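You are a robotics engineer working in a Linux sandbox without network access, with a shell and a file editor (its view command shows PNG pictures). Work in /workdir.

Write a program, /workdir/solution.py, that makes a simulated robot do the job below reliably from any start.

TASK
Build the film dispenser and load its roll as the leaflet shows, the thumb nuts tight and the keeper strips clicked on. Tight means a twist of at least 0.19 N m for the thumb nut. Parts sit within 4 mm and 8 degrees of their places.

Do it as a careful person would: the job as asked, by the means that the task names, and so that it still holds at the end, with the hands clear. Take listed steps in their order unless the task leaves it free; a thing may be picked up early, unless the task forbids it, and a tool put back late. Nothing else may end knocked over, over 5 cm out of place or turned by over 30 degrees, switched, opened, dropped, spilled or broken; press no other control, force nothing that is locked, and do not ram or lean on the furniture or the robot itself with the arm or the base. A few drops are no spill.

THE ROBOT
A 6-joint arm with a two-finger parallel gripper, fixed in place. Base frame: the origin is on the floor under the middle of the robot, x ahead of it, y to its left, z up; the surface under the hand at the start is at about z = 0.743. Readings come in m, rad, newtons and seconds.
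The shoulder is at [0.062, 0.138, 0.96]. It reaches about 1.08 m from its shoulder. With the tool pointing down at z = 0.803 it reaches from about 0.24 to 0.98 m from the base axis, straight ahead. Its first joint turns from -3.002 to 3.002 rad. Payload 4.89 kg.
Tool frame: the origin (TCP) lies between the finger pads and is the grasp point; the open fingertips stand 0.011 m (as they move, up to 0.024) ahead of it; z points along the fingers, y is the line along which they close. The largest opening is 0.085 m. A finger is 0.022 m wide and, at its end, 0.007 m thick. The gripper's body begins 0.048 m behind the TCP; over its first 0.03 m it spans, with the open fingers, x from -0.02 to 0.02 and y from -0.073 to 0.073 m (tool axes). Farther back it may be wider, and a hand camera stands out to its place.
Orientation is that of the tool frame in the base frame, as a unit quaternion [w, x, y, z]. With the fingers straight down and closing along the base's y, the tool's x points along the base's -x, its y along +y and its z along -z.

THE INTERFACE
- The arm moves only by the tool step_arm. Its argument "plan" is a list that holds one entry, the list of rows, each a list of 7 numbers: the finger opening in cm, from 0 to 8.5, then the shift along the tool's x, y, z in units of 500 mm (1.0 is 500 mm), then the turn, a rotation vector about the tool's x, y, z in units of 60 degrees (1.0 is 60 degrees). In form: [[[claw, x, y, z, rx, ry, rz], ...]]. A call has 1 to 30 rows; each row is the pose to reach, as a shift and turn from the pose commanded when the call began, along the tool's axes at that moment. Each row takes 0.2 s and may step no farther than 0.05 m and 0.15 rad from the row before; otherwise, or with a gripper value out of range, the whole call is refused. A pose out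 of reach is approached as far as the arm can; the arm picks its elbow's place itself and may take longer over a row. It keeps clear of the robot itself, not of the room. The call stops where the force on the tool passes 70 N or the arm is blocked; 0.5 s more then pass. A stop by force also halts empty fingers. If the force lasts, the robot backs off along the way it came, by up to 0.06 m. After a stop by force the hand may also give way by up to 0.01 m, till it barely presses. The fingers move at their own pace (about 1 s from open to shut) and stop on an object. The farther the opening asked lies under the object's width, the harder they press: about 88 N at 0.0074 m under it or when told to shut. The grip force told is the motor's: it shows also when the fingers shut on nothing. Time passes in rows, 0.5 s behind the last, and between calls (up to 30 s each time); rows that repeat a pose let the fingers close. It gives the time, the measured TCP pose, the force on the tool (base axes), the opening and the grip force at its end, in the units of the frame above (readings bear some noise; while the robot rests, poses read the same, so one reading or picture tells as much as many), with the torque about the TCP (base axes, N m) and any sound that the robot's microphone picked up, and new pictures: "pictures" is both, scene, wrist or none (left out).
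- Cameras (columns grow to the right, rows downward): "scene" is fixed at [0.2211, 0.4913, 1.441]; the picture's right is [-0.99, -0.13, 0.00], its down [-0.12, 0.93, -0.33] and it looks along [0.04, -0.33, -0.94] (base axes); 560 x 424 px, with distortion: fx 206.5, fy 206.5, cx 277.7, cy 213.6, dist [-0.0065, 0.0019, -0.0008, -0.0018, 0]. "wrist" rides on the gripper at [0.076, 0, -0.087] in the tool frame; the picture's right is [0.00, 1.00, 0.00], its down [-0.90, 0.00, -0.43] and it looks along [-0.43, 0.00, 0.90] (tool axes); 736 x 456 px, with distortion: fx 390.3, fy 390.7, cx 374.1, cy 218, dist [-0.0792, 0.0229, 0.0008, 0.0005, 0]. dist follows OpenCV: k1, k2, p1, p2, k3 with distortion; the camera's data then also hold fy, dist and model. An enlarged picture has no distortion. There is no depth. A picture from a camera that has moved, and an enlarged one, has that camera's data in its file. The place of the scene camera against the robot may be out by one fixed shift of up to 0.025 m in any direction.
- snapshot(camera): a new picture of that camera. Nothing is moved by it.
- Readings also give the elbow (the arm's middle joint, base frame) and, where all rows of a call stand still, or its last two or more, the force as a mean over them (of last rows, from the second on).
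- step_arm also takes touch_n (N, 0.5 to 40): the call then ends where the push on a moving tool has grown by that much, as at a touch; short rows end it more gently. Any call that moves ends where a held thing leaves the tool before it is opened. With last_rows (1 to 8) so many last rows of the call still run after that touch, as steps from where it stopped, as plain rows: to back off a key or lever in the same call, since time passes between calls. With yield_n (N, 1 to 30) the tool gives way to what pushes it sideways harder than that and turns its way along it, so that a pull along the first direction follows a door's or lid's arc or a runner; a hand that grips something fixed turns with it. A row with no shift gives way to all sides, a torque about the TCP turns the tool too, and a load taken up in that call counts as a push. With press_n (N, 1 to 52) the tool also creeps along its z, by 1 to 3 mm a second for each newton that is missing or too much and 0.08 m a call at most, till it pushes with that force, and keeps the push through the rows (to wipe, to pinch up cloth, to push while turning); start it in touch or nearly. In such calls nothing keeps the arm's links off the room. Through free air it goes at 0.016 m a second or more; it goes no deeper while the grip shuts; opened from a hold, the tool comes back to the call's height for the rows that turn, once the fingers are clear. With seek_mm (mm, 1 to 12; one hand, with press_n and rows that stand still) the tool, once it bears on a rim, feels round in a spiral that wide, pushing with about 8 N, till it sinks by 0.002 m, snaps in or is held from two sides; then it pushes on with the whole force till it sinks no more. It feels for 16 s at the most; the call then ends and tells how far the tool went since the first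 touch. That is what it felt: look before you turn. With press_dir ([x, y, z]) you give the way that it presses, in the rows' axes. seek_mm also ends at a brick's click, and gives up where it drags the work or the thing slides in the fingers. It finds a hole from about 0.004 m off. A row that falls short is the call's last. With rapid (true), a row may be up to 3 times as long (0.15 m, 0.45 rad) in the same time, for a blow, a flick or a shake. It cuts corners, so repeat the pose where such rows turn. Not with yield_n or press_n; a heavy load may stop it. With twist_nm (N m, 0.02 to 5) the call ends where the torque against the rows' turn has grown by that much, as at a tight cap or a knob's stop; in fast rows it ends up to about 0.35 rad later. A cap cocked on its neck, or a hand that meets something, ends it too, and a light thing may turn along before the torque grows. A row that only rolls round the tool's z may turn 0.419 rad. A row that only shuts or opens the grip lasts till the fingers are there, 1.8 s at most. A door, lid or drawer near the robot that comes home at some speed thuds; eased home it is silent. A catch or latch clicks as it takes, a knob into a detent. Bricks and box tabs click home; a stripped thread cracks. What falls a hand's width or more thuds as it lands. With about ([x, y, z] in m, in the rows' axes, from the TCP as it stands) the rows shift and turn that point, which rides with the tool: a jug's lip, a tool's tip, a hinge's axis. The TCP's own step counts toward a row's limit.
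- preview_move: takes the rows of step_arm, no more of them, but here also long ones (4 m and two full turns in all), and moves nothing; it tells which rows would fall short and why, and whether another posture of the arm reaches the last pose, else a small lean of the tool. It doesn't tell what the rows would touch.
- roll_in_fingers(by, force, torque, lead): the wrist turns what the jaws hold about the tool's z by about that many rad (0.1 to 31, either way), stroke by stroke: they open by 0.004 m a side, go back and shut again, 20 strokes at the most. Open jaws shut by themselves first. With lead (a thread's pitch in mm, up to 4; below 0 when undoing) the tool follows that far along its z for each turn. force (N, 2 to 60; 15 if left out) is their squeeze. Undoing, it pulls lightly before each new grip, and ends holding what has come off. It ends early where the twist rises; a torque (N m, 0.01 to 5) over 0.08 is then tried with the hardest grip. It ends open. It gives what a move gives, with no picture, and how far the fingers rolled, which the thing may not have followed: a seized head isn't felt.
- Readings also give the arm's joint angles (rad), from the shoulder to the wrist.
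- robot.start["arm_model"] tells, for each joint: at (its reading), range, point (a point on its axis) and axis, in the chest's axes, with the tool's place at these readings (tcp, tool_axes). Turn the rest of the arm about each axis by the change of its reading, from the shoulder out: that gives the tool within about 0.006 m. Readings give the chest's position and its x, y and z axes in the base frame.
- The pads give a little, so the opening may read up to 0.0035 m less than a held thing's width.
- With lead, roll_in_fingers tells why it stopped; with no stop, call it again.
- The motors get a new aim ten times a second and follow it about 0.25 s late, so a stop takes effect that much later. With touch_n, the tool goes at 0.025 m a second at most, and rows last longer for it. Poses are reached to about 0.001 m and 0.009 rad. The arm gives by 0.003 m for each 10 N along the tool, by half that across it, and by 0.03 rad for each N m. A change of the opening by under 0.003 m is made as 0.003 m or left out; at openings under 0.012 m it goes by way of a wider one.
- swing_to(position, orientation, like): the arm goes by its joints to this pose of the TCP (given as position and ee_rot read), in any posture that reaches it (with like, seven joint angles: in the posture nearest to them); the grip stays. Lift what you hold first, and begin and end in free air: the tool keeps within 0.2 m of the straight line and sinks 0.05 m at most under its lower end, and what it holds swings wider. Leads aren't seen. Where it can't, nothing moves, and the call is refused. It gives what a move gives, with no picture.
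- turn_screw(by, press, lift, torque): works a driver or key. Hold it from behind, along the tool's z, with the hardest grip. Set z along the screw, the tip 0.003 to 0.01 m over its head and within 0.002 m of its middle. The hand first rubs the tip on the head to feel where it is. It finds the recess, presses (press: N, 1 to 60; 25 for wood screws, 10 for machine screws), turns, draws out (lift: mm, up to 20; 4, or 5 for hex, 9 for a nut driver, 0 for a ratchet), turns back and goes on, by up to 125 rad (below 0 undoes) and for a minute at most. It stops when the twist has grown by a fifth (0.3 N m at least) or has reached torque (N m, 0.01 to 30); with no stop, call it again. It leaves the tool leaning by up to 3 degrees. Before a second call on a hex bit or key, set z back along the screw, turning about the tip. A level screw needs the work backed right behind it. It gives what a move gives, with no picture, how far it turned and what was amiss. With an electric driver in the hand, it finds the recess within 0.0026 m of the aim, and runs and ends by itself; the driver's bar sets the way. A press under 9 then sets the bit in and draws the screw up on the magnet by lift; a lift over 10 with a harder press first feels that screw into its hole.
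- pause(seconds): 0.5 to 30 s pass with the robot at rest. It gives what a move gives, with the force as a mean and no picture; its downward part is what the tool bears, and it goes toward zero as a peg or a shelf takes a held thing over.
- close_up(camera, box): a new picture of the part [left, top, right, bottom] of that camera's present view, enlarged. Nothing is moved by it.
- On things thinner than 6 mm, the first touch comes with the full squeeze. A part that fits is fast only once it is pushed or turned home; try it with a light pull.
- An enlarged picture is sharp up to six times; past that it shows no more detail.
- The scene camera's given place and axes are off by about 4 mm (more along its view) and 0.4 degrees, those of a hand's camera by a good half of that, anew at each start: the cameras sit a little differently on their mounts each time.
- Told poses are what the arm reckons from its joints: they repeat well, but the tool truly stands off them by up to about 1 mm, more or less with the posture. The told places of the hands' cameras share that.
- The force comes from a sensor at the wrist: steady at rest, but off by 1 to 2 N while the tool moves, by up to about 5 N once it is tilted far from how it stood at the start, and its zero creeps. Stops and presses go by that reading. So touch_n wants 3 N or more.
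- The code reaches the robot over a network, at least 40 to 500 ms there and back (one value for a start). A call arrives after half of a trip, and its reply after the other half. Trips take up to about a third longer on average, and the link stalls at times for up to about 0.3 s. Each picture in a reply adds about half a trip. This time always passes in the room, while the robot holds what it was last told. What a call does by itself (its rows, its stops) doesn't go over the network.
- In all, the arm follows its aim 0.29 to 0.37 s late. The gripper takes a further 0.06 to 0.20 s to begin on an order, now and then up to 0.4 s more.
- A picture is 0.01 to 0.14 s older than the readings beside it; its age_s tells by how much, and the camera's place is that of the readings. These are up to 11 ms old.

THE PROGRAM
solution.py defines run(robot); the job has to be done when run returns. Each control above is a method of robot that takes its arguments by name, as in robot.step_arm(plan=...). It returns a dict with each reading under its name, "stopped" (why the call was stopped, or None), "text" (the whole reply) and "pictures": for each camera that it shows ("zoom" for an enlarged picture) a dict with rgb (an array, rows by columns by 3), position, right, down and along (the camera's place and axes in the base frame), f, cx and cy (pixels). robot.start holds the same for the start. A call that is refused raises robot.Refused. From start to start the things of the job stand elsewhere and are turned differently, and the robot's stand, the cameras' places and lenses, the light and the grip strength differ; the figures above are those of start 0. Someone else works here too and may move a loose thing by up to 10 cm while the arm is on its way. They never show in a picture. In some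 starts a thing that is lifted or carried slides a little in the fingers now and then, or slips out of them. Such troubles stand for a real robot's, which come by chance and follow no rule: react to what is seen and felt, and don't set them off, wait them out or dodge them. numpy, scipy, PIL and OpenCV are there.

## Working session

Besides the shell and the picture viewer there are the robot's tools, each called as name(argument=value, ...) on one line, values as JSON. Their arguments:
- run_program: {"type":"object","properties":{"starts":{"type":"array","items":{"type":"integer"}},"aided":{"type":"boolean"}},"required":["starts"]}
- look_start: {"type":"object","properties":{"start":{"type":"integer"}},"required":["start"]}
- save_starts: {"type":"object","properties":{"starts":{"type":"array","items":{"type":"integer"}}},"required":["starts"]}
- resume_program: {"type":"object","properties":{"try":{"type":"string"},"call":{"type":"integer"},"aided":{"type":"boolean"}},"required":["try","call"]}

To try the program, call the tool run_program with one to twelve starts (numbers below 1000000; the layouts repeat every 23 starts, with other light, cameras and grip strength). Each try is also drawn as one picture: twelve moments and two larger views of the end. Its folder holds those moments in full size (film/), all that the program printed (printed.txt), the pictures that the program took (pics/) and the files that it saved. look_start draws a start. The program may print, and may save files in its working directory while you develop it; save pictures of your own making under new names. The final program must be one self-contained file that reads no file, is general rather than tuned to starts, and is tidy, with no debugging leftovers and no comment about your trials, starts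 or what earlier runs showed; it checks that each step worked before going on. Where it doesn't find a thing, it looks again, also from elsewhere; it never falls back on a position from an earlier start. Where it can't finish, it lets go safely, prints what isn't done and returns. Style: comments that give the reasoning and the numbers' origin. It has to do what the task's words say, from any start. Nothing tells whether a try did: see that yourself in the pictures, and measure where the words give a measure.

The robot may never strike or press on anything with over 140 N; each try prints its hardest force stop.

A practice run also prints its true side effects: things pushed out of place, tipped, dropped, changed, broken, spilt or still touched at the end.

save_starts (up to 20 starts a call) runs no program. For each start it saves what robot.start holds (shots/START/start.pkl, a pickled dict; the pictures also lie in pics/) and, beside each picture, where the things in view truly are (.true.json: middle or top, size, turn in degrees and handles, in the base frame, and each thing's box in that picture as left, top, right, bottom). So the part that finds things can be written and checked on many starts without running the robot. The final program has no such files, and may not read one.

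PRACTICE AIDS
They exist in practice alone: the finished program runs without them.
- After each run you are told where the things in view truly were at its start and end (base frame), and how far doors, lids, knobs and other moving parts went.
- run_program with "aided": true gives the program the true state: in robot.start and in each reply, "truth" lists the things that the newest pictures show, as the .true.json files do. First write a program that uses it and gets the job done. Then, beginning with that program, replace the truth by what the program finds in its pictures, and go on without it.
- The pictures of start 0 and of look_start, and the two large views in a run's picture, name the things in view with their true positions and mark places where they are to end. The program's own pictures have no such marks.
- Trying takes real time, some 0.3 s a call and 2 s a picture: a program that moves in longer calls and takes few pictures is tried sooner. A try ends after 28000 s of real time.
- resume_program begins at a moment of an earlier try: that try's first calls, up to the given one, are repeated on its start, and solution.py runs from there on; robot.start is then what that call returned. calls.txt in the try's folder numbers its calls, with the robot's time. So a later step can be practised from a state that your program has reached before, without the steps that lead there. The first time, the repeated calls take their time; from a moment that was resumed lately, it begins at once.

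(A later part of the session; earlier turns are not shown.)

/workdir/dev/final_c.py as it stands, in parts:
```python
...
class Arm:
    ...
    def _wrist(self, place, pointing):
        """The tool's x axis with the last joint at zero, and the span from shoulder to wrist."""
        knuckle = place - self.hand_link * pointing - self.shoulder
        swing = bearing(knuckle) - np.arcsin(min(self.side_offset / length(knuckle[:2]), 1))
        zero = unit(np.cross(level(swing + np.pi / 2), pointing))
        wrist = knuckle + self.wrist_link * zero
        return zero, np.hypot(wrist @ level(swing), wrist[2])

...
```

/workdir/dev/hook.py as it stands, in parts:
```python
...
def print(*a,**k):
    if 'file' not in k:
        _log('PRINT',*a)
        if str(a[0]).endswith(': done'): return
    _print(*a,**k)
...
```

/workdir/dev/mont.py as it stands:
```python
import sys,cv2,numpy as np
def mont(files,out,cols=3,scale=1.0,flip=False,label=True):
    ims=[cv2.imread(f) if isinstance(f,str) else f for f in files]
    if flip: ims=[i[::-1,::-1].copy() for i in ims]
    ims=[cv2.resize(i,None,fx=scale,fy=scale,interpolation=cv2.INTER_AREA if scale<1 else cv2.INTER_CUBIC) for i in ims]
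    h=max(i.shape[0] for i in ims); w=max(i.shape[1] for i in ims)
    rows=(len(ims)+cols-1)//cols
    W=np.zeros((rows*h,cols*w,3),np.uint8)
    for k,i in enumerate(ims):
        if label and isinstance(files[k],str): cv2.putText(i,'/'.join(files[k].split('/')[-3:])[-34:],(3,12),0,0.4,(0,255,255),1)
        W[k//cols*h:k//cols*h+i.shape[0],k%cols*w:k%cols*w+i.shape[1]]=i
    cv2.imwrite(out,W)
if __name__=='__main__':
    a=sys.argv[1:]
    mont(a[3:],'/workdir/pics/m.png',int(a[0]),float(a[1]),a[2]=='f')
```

View /workdir/pics/end071.png

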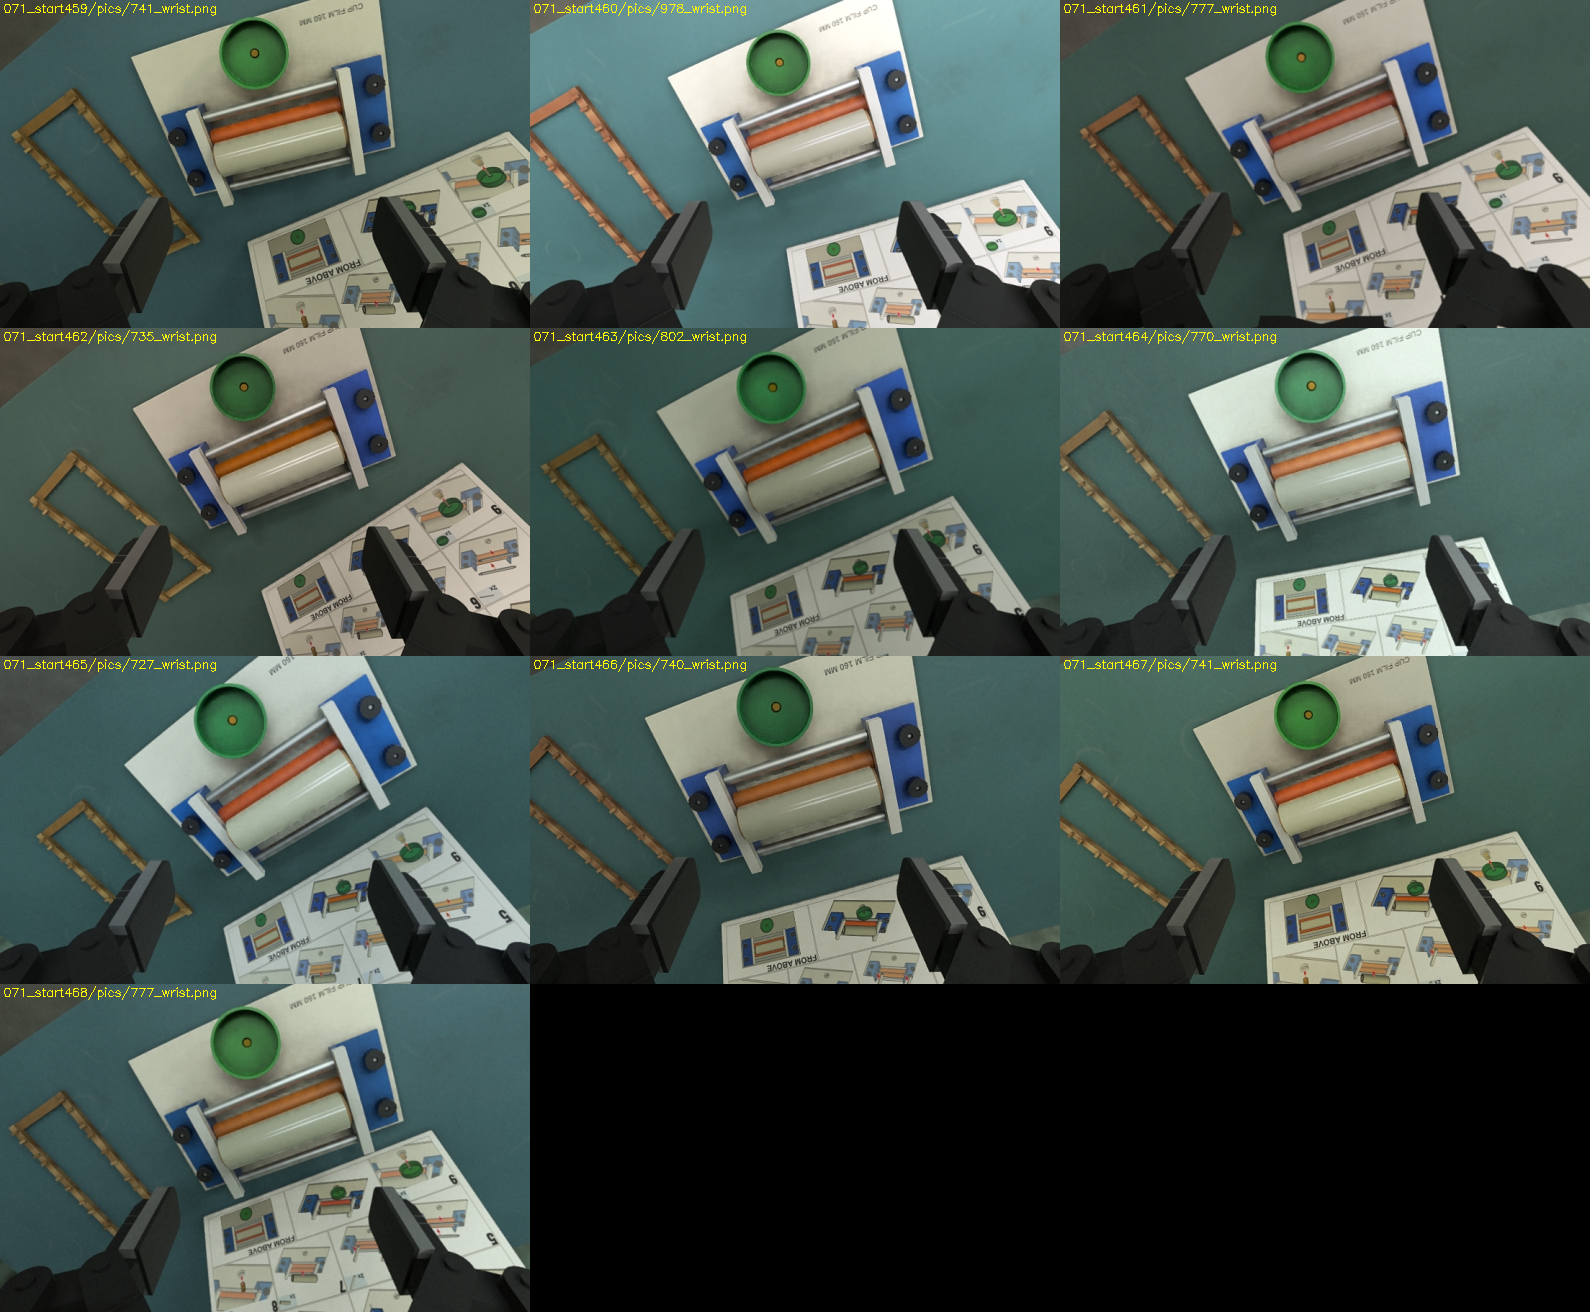

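```bash
cd /workdir && cat > dev/chk071.py <<'EOF'
import numpy as np
# true end places copied from the reply of run 071: (x, y, z, turn)
E={
459:dict(base=[(.626,.319,.753,-57)],cheek=[(.594,.439,.771,123),(.723,.242,.771,-57)],bar=[(.615,.312,.78,-57),(.702,.369,.78,-57)],roller=[(.641,.329,.774,-57)],roll=[(.659,.34,.8,123)],post=[(.567,.281,.767,None)],dish=[(.567,.281,.792,None)],nut=[(.759,.248,.762,None),(.614,.469,.762,None),(.558,.433,.762,None),(.703,.211,.762,None)],keeper=[(.708,.265,.795,123),(.609,.416,.795,123)]),
460:dict(base=[(.573,.341,.758,-47)],cheek=[(.524,.449,.775,132),(.675,.283,.775,-48)],bar=[(.564,.332,.783,-48),(.636,.399,.783,-48)],roller=[(.615,.379,.777,-48),(.585,.352,.777,-48)],roll=[(.6,.366,.802,-48)],post=[(.523,.295,.771,None)],dish=[(.523,.295,.794,None)],nut=[(.491,.437,.766,None),(.708,.294,.766,None),(.662,.251,.766,None),(.538,.48,.766,None)],keeper=[(.542,.429,.798,132),(.657,.302,.798,132)]),
461:dict(base=[(.598,.331,.748,-47)],cheek=[(.546,.447,.766,132),(.709,.269,.766,-48)],bar=[(.588,.322,.775,133),(.667,.394,.775,-48)],roller=[(.611,.343,.769,133)],roll=[(.628,.358,.796,-47)],post=[(.544,.282,.762,None)],dish=[(.543,.282,.787,None)],nut=[(.56,.481,.757,None),(.51,.435,.757,None),(.744,.281,.757,None),(.694,.235,.757,None)],keeper=[(.69,.29,.791,132),(.565,.426,.791,-48)]),
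462:dict(base=[(.637,.283,.758,-51)],cheek=[(.595,.394,.775,129),(.737,.217,.775,-51)],bar=[(.705,.337,.784,-52),(.627,.274,.784,-51)],roller=[(.65,.292,.778,-51)],roll=[(.666,.306,.803,-51)],post=[(.583,.24,.771,None)],dish=[(.583,.239,.795,None)],nut=[(.561,.385,.767,None),(.72,.186,.767,None),(.77,.226,.767,None),(.611,.425,.767,None)],keeper=[(.72,.238,.798,-51),(.612,.374,.798,129)]),
463:dict(base=[(.605,.461,.759,-36)],cheek=[(.726,.422,.777,-36),(.531,.564,.777,144)],bar=[(.599,.45,.786,-36),(.661,.535,.786,-36)],roller=[(.616,.475,.78,144)],roll=[(.629,.492,.806,-36)],post=[(.562,.402,.773,None)],dish=[(.562,.401,.798,None)],nut=[(.718,.385,.768,None),(.499,.545,.768,None),(.758,.44,.768,None),(.539,.6,.768,None)],keeper=[(.704,.438,.801,144),(.554,.547,.801,144)]),
464:dict(base=[(.632,.393,.759,-49)],cheek=[(.582,.511,.777,131),(.743,.327,.777,-49)],bar=[(.622,.384,.786,-49),(.702,.454,.786,-49)],roller=[(.646,.405,.78,-49)],roll=[(.662,.419,.807,-49)],post=[(.577,.344,.773,None)],dish=[(.578,.344,.799,None)],nut=[(.546,.499,.768,None),(.778,.338,.768,None),(.598,.544,.768,None),(.726,.293,.768,None)],keeper=[(.724,.349,.802,-48),(.6,.489,.802,-49)]),
465:dict(base=[(.703,.384,.748,-35)],cheek=[(.624,.488,.766,145),(.829,.346,.766,-35)],bar=[(.694,.372,.776,145),(.759,.462,.776,-35)],roller=[(.74,.435,.769,-35),(.714,.398,.769,-35)],roll=[(.726,.418,.797,145)],post=[(.659,.321,.762,None)],dish=[(.66,.321,.788,None)],nut=[(.631,.527,.757,None),(.822,.307,.757,None),(.59,.469,.757,None),(.862,.365,.757,None)],keeper=[(.648,.472,.792,145),(.805,.363,.792,145)]),
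466:dict(base=[(.584,.417,.75,-45)],cheek=[(.522,.536,.769,135),(.705,.358,.769,-44)],bar=[(.574,.406,.778,136),(.653,.486,.778,-44)],roller=[(.598,.43,.772,-44)],roll=[(.614,.446,.801,-44)],post=[(.53,.362,.765,None)],dish=[(.53,.362,.791,None)],nut=[(.536,.573,.759,None),(.486,.522,.759,None),(.69,.32,.759,None),(.741,.372,.759,None)],keeper=[(.683,.378,.795,136),(.543,.515,.795,-45)]),
467:dict(base=[(.72,.343,.758,-52)],cheek=[(.679,.455,.775,128),(.819,.278,.775,-52)],bar=[(.71,.335,.784,128),(.788,.397,.784,-52)],roller=[(.733,.354,.778,-52)],roll=[(.749,.366,.803,-52)],post=[(.666,.301,.772,None)],dish=[(.666,.3,.795,None)],nut=[(.802,.246,.767,None),(.852,.286,.767,None),(.695,.486,.767,None),(.645,.446,.767,None)],keeper=[(.803,.299,.798,-52),(.695,.434,.798,128)]),
468:dict(base=[(.633,.362,.759,-47)],cheek=[(.746,.3,.777,-47),(.579,.477,.777,133)],bar=[(.702,.425,.786,-47),(.624,.352,.786,-47)],roller=[(.679,.403,.78,-47),(.647,.374,.78,-47)],roll=[(.663,.388,.807,-47)],post=[(.58,.311,.773,None)],dish=[(.58,.311,.798,None)],nut=[(.593,.512,.768,None),(.781,.313,.768,None),(.543,.464,.768,None),(.731,.266,.768,None)],keeper=[(.726,.321,.802,133),(.599,.456,.802,133)]),
}
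for s,d in E.items():
    b=np.array(d['base'][0][:3]); 
    n=np.array([p[:2] for p in d['nut']]); u,_,v=np.linalg.svd(n-n.mean(0)); a=np.radians(d['base'][0][3])
    ex=v[0]*np.sign(v[0]@[np.cos(a),np.sin(a)]); ey=np.array([-ex[1],ex[0]])
    out=[];worst=0
    for k in ('cheek','nut','roller','bar','keeper','roll','post','dish'):
        L=sorted((round((np.array(p[:2])-b[:2])@ex*1e3),round((np.array(p[:2])-b[:2])@ey*1e3),round((p[2]-b[2])*1e3)) for p in d[k])
        for p in d[k]:
            if p[3] is not None: worst=max(worst,abs((p[3]-d['base'][0][3]+90)%180-90))
        out.append(k+' '+' '.join('%d,%d,%d'%q for q in L))
    print(s,'| '.join(out),'| worst turn',worst)
EOF
python3 dev/chk071.py; grep -n "def \(build\|run\|finish\|inspect\|check\)" solution.py; tail -130 solution.py
```

```text
459 cheek -118,39,18 118,39,18| nut -133,6,9 -132,72,9 132,72,9 133,5,9| roller 0,18,21| bar 0,-13,27 0,91,27| keeper -90,39,42 90,39,42| roll 1,39,47| post -1,-70,14| dish -1,-70,39 | worst turn 0
460 cheek -113,37,17 112,36,17| nut -126,4,8 -126,68,8 126,5,8 126,68,8| roller 0,16,19 0,57,19| bar 0,86,25 1,-13,25| keeper -86,37,40 85,36,40| roll 0,37,44| post 0,-68,13| dish 0,-68,36 | worst turn 1
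461 cheek -121,40,18 121,40,18| nut -136,6,9 -136,74,9 136,6,9 136,74,9| roller 0,18,21| bar 0,-13,27 0,93,27| keeper -92,40,43 92,40,43| roll 0,40,48| post -1,-73,14| dish -1,-74,39 | worst turn 1
462 cheek -113,36,17 114,37,17| nut -127,4,9 -127,68,9 128,4,9 128,68,9| roller 1,16,20| bar 0,87,26 1,-13,26| keeper -87,37,40 87,37,40| roll 0,37,45| post 0,-69,13| dish 1,-70,37 | worst turn 1
463 cheek -121,39,18 121,40,18| nut -135,5,9 -135,73,9 136,5,9 136,73,9| roller 1,18,21| bar 2,-12,27 2,93,27| keeper -92,39,42 94,40,42| roll 1,39,47| post 0,-73,14| dish 1,-74,39 | worst turn 0
464 cheek -122,40,18 123,40,18| nut -136,5,9 -136,74,9 137,5,9 138,74,9| roller 0,18,21| bar 0,-13,27 0,93,27| keeper -93,39,43 94,40,43| roll 0,40,48| post 1,-74,14| dish 1,-73,40 | worst turn 1
465 cheek -124,40,18 125,41,18| nut -141,5,9 -141,76,9 141,76,9 142,5,9| roller 1,18,21 1,63,21| bar 0,-15,28 1,96,28| keeper -96,41,44 96,41,44| roll -1,41,49| post 0,-77,14| dish 1,-76,40 | worst turn 0
466 cheek -128,41,19 128,43,19| nut -144,6,9 -144,77,9 143,78,9 144,5,9| roller 1,19,22| bar 1,-15,28 1,98,28| keeper -98,41,45 98,42,45| roll 1,42,51| post 0,-77,15| dish 0,-77,41 | worst turn 1
467 cheek -113,37,17 112,38,17| nut -128,69,9 -127,5,9 126,69,9 127,5,9| roller -1,17,20| bar -1,87,26 0,-13,26| keeper -87,36,40 86,38,40| roll 0,37,45| post 0,-68,14| dish 1,-69,37 | worst turn 0
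468 cheek -121,40,18 123,39,18| nut -136,5,9 -136,74,9 137,5,9 137,74,9| roller 1,18,21 2,62,21| bar 1,-13,27 2,93,27| keeper -92,40,43 94,39,43| roll 2,40,48| post 1,-74,14| dish 1,-74,39 | worst turn 0
1470:    def check_hold(self):
1708:    def inspect(self, guess):
2054:    def build(self):
2374:def run(robot):
        found = 8 * MM if step.kind in RODS else how.rest * scale + min(6 * MM, 0.55 * (how.rim - how.rest) * scale)
        if short > found:
            self.press(8, seek_mm=3)
        if step.kind in ("keeper", "post", "dish"):
            self.press(14)
        return arm.clicked or arm.place[2] - goal[2, 3] < found

    def click_on(self, step):
        """Presses the keeper under the hand home, unless it has clicked already. Returns whether it has clicked.

        The shut fingertips press on its top, since a weak grip on its flanks would slip before the click."""
        arm, top = self.arm, step.seat(self.world.base).to_world((0, 0, KEEPER.top))
        if not arm.clicked:
            pose = raised(arm.commanded, top[2] + fingertip(0) - arm.commanded[2, 3])
            arm.set_opening(0.0)
            arm.move(raised(pose, 6 * MM), speed=0.05, rest=1)
            self.lower(pose)
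            for force in (26, 40, HARDEST_PRESS):
                if not arm.clicked:
                    self.press(force)
            if not arm.clicked:
                # A clip may take 49 N and the sensor errs. The arm's give makes 8 N more of this, short of its stop.
                arm.move(raised(arm.commanded, -2.5 * MM), speed=0.005, rest=2)
            arm.move(raised(pose, 30 * MM), speed=0.05)
        return arm.clicked

    def screw_down(self, step):
        """Screws a nut home. Returns whether it ends tight and right down on its cheek."""
        arm, seat = self.arm, step.seat(self.world.base)
        width, top = 2 * NUT.radius * seat.scale, seat.to_world((0, 0, NUT.top))
        # At this height the fingers hold the knurl all the way down.
        pose = arm.pose_with(seat.place + (8 * seat.scale + fingertip(width)) * UP, -UP, -STROKE / 2)
        self.pilot.travel(raised(pose, 30 * MM), width + 9 * MM)
        arm.tare()
        twist = 0.0
        if not arm.creep(pose, 6):
            arm.settle(pose)
            place = arm.commanded[:3, 3]
            if self.spin_down(place, width):
                twist = self.tighten(place, width, seat)
                print(f"{step.name}: tightened to {twist:.2f} N m")
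        self.let_go(width + 9 * MM)
        return twist > TIGHT and self.eyes.feel(top)[2] < top[2] + 2.5 * MM

    def regrip(self, place, roll, width, opening):
        """Opens the fingers, turns them back to roll and shuts them. Returns whether they hold the nut squarely."""
        arm = self.arm
        steps = [np.zeros(6), *arm.rolling(roll, 0.4, place)]
        stopped = arm.send(steps + steps[-1:] * 2, [width + 7 * MM] * len(steps) + [opening] * 2, twist_nm=0.2)
        return not stopped and arm.squeezing and abs(arm.width - width) < 2 * MM

    def spin_down(self, place, width):
        """Spins the nut down in a light grip, which slips before it could strip the thread.

        A light press meanwhile makes the thread take. Returns whether every grip found the nut."""
        arm = self.arm
        # The thread takes about 8 strokes; after 11, the nut must be slipping in the fingers.
        for _ in range(11):
            if not self.regrip(place, -STROKE / 2, width, width - 3 * MM):
                return False
            if arm.send(arm.rolling(STROKE / 2, 0.25, arm.commanded[:3, 3]), twist_nm=0.12, press_n=6):
                break
        return True

    def turn_on(self, angle):
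        """Turns the gripped nut on, slowly, and returns the twist that it then takes.

        Only friction holds the base, so the hand presses it on the table: with what the grip can spare or,
        once the base has turned along, with all that the grip bears."""
        arm = self.arm
        force = 0.5 * arm.grip_force if self.base_slides else 0.35 * arm.grip_force - 8
        arm.rows([arm.commanded @ turn(z=part) for part in np.linspace(0, angle, 5)],
                 press_n=float(np.clip(force, 4, HARDEST_PRESS)))
        return arm.twist

    def tighten(self, place, width, seat):
        """Turns the nut on in the hardest grip, by 4 degrees a step. Returns the greatest twist that it took.

        The twist wavers by 0.2 N m as the knurl works in the pads, so it is averaged over four steps, and the
        aim lies well over the mark. A step adds some 0.04 N m; if 36 don't reach the aim, the pads are slipping."""
        def greatest():
            return np.convolve(twists, np.full(4, 0.25)).max()

        arm, twists, base_turn = self.arm, [0.0], 0.0
        for _ in range(3):
            if not self.regrip(place, -1.0, width, 0.0):
                break
            height = arm.place[2]
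            for _ in range(12):
                twists.append(self.turn_on(4 * DEG))
                base_turn += self.eyes.base_turn(seat.pose)
                if abs(base_turn) > 2 * DEG:
                    # A turning base could sweep parts away, so small steps and a lower aim have to do.
                    self.base_slides, last = True, len(twists) + 6
                    while greatest() < 1.5 * TIGHT and len(twists) < last:
                        twists.append(self.turn_on(DEG))
                        self.eyes.base_turn(seat.pose)
                    return greatest()
                if greatest() > 2.2 * TIGHT:
                    return greatest()
                # Fingers that creep down the knurl would rub on the cheek's foot, which feels like twist.
                if arm.place[2] < height - 4.5 * MM or not arm.squeezing:
                    break
        return greatest()

    def leave_held(self):
        """Leaves the held part on whatever is under it, for want of a better spot."""
        self.arm.creep(raised(self.arm.commanded, -self.pilot.height(self.arm.commanded)), 5)
        self.let_go(self.arm.width + 12 * MM)

    def stand_clear(self):
        """Empties the hand and takes it up, well over the dispenser's 0.1 m."""
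        arm, pilot = self.arm, self.pilot
        for empty_hand in (self.set_down, self.leave_held):
            if self.world.held:
                with contextlib.suppress(Setback, self.robot.Refused):
                    empty_hand()
        arm.move(pilot.at_height(arm.commanded, max(pilot.height(arm.commanded), 0.16)), speed=0.12)


def run(robot):
    builder = Builder(robot)
    try:
        builder.build()
    except Setback as setback:
        print(setback)
    finally:
        left = [step.name for step in STEPS if step not in builder.done]
        print("Not done: " + ", ".join(left) if left else "The dispenser is built and loaded.")
        builder.stand_clear()
```

View /workdir/pics/end071b.png

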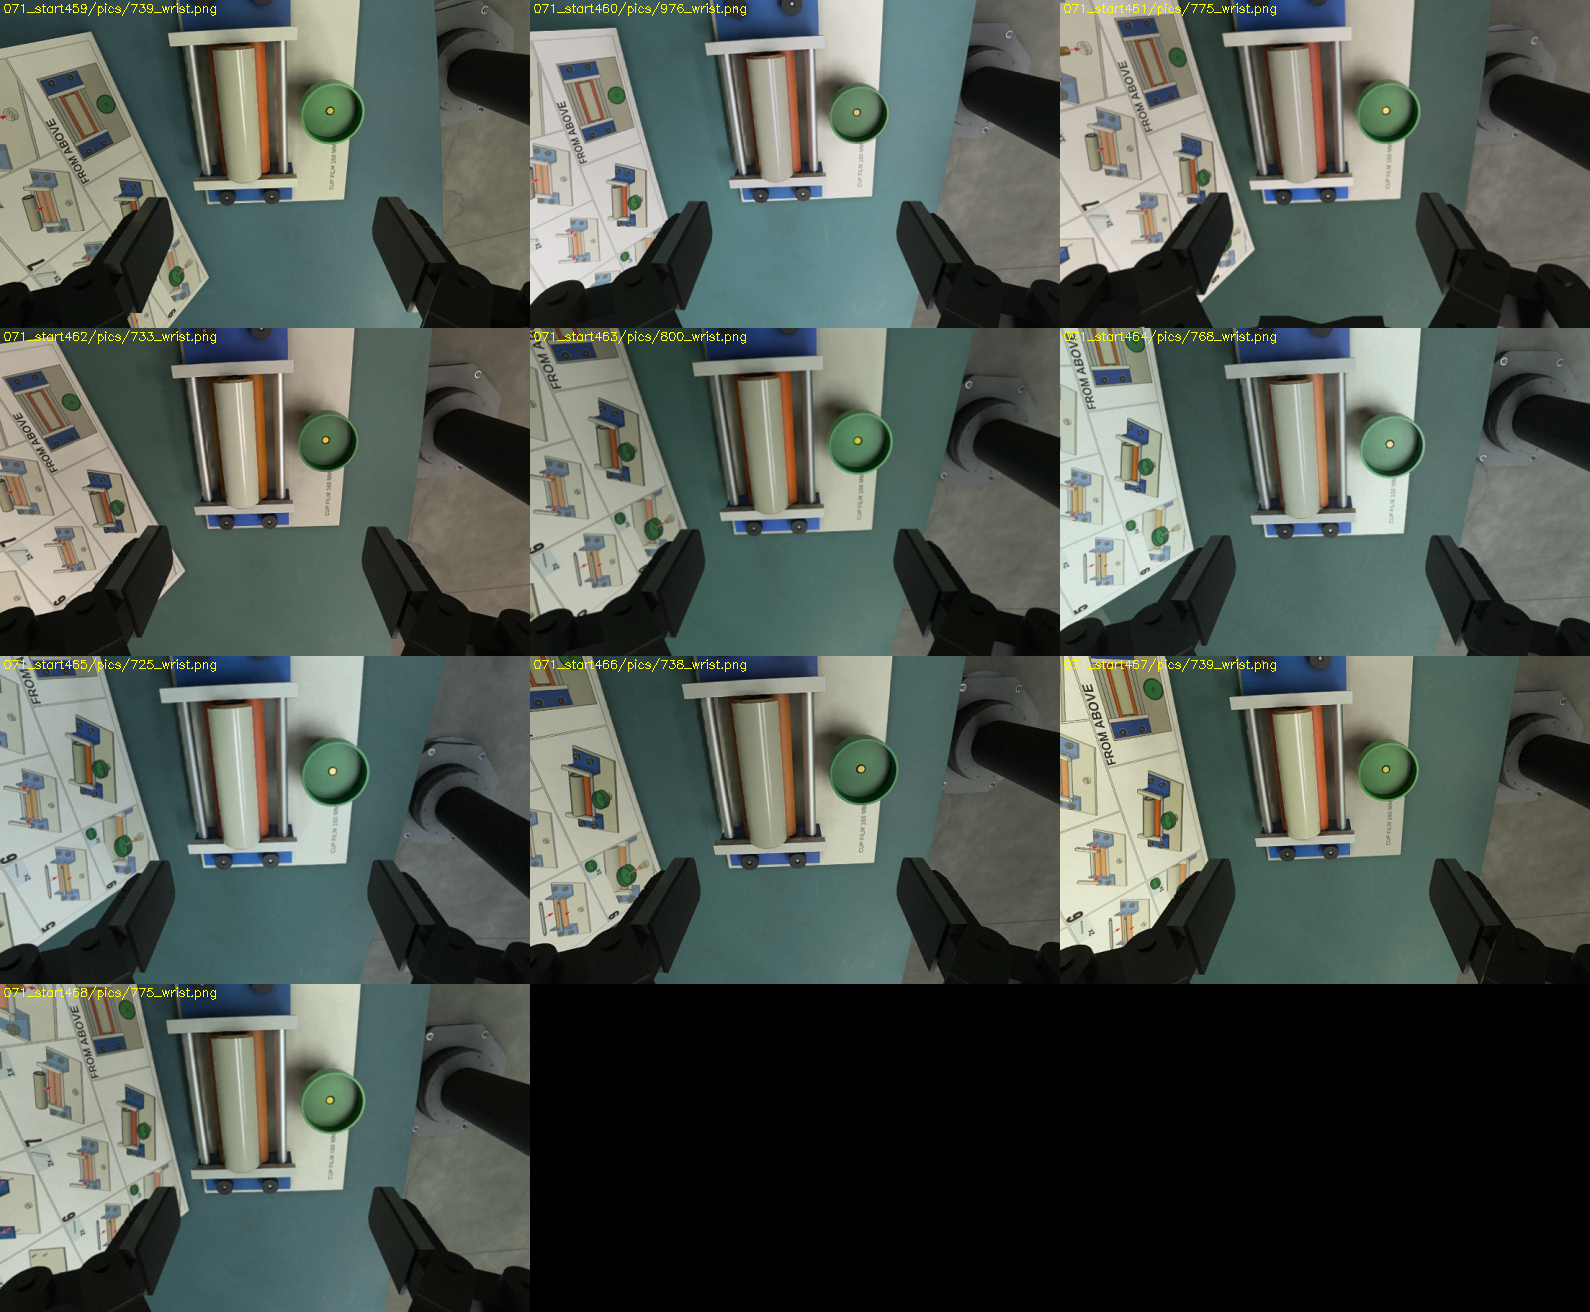

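```bash
cd /workdir && files=""; for s in 459 460 461 462 463 464 465 466 467 468; do f=$(ls runs/071_start$s/pics/*_wrist.png | sort -V | tail -32 | head -1); files="$files $f"; done; python3 - <<'EOF'
import glob,cv2,numpy as np,sys,re
sys.path.insert(0,'/workdir/dev')
from mont import mont
out=[]
for s in range(459,469):
    fs=sorted(glob.glob(f'/workdir/runs/071_start{s}/pics/*_wrist.png'),key=lambda f:int(re.findall(r'(\d+)_wrist',f)[0]))[-50:-15]
    best=None
    for f in fs:
        h=cv2.cvtColor(cv2.imread(f),cv2.COLOR_BGR2HSV)
        o=(((h[...,0]<20)|(h[...,0]>175))&(h[...,1]>130)&(h[...,2]>70)).sum()
        if best is None or o>best[0]: best=(o,f)
    out.append(best[1])
mont(out,'/workdir/pics/end071c.png',4,0.55)
EOF
cat runs/071_start46{0,1,4}/printed.txt; cmp solution.py dev/final_c.py && echo same; head -40 solution.py
```

```text
rear left nut: tightened to 0.34 N m
front left nut: tightened to 0.33 N m
rear right nut: tightened to 0.35 N m
front right nut: tightened to 0.34 N m
The dispenser is built and loaded.
rear left nut: tightened to 0.44 N m
front left nut: tightened to 0.48 N m
rear right nut: tightened to 0.43 N m
front right nut: tightened to 0.46 N m
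rear bar: the bar slipped out of the fingers
The dispenser is built and loaded.
rear left nut: tightened to 0.45 N m
front left nut: the nut has shifted in the fingers
front left nut: tightened to 0.43 N m
rear right nut: tightened to 0.44 N m
front right nut: tightened to 0.46 N m
The dispenser is built and loaded.
same
"""Builds the film dispenser as its leaflet shows and loads the roll.

The order is: two cheeks, four thumb nuts, two rollers, two bars, two keeper strips, the film roll,
the post and the dish. Each part is found by its colour in the wrist camera's pictures and measured
by fitting a model's edges to them. It is then held over its seat, where part and seat are measured
in one picture, and lowered till it touches. A step counts once a picture shows the part in its
seat; a nut must also have been felt to be tight, and a keeper heard to click. A step that goes
wrong is begun anew with a fresh look.
"""

import collections
import contextlib
import copy
import functools
import itertools
from types import SimpleNamespace

import cv2
import numpy as np
from numpy.linalg import inv as inverse
from scipy.optimize import least_squares
from scipy.spatial import cKDTree
from scipy.spatial.transform import Rotation


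# --------------------------------------------------------------------------
# Geometry. A pose is a 4 x 4 matrix in the robot's base frame, in metres.
# --------------------------------------------------------------------------

MM = 0.001
DEG = np.pi / 180
UP = np.array([0.0, 0.0, 1.0])


def make_pose(place=(0, 0, 0), axes=None):
    pose = np.eye(4)
    pose[:3, 3] = place
    if axes is not None:
        pose[:3, :3] = axes
    return pose
```

View /workdir/pics/end071c.png

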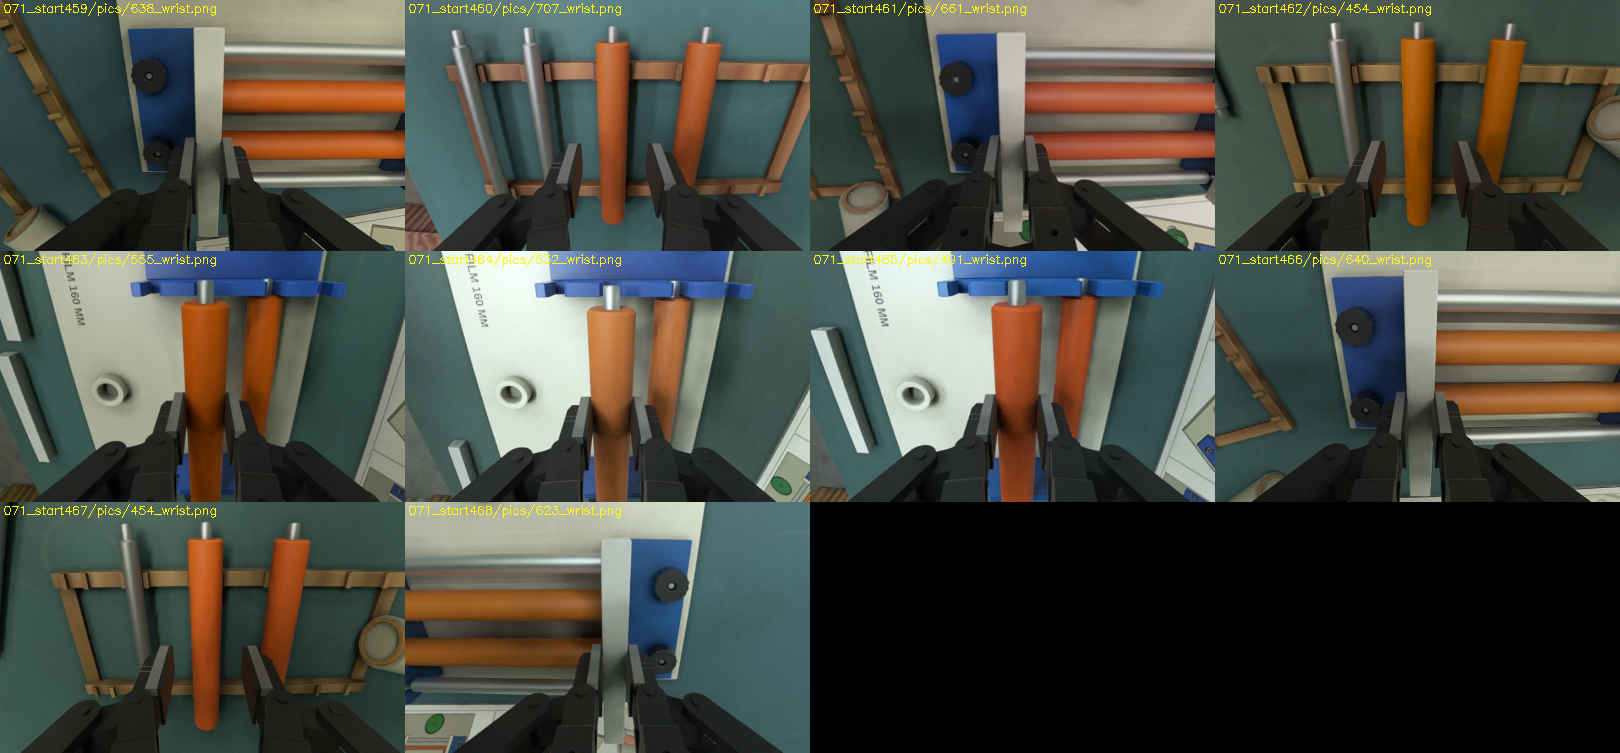

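```bash
cd /workdir && files=""; for s in 462 467; do files="$files $(ls runs/071_start$s/pics/*_wrist.png | sort -V | tail -22 | head -6)"; done; python3 dev/mont.py 6 0.38 n $files
```

```text
(no output)
```

View /workdir/pics/m.png

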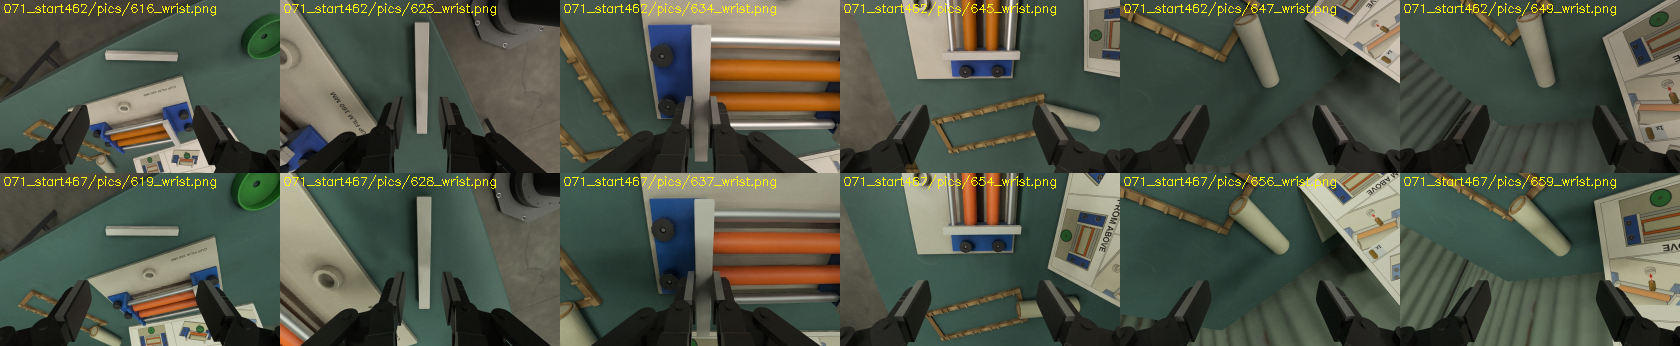

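```bash
cd /workdir && for d in $(ls -d runs/00[0-3]* 2>/dev/null | head -6); do echo "== $d: $(wc -l < $d/solution.py 2>/dev/null) lines, $(wc -l < $d/calls.txt 2>/dev/null) calls, truth mentions: $(grep -c truth $d/solution.py 2>/dev/null)"; done; d=$(ls -d runs/* | head -1); echo $d; tail -25 $d/solution.py; python3 -c "import ast;ast.parse(open('solution.py').read());print('solution.py parses')"; cmp solution.py runs/071_start468/solution.py && echo "solution.py is the version that was tried"
```

```text
== runs/003_start0:  lines,  calls, truth mentions: 
runs/003_start0
solution.py parses
solution.py is the version that was triedbash: runs/003_start0/solution.py: No such file or directory
bash: runs/003_start0/calls.txt: No such file or directory
tail: cannot open 'runs/003_start0/solution.py' for reading: No such file or directory
```

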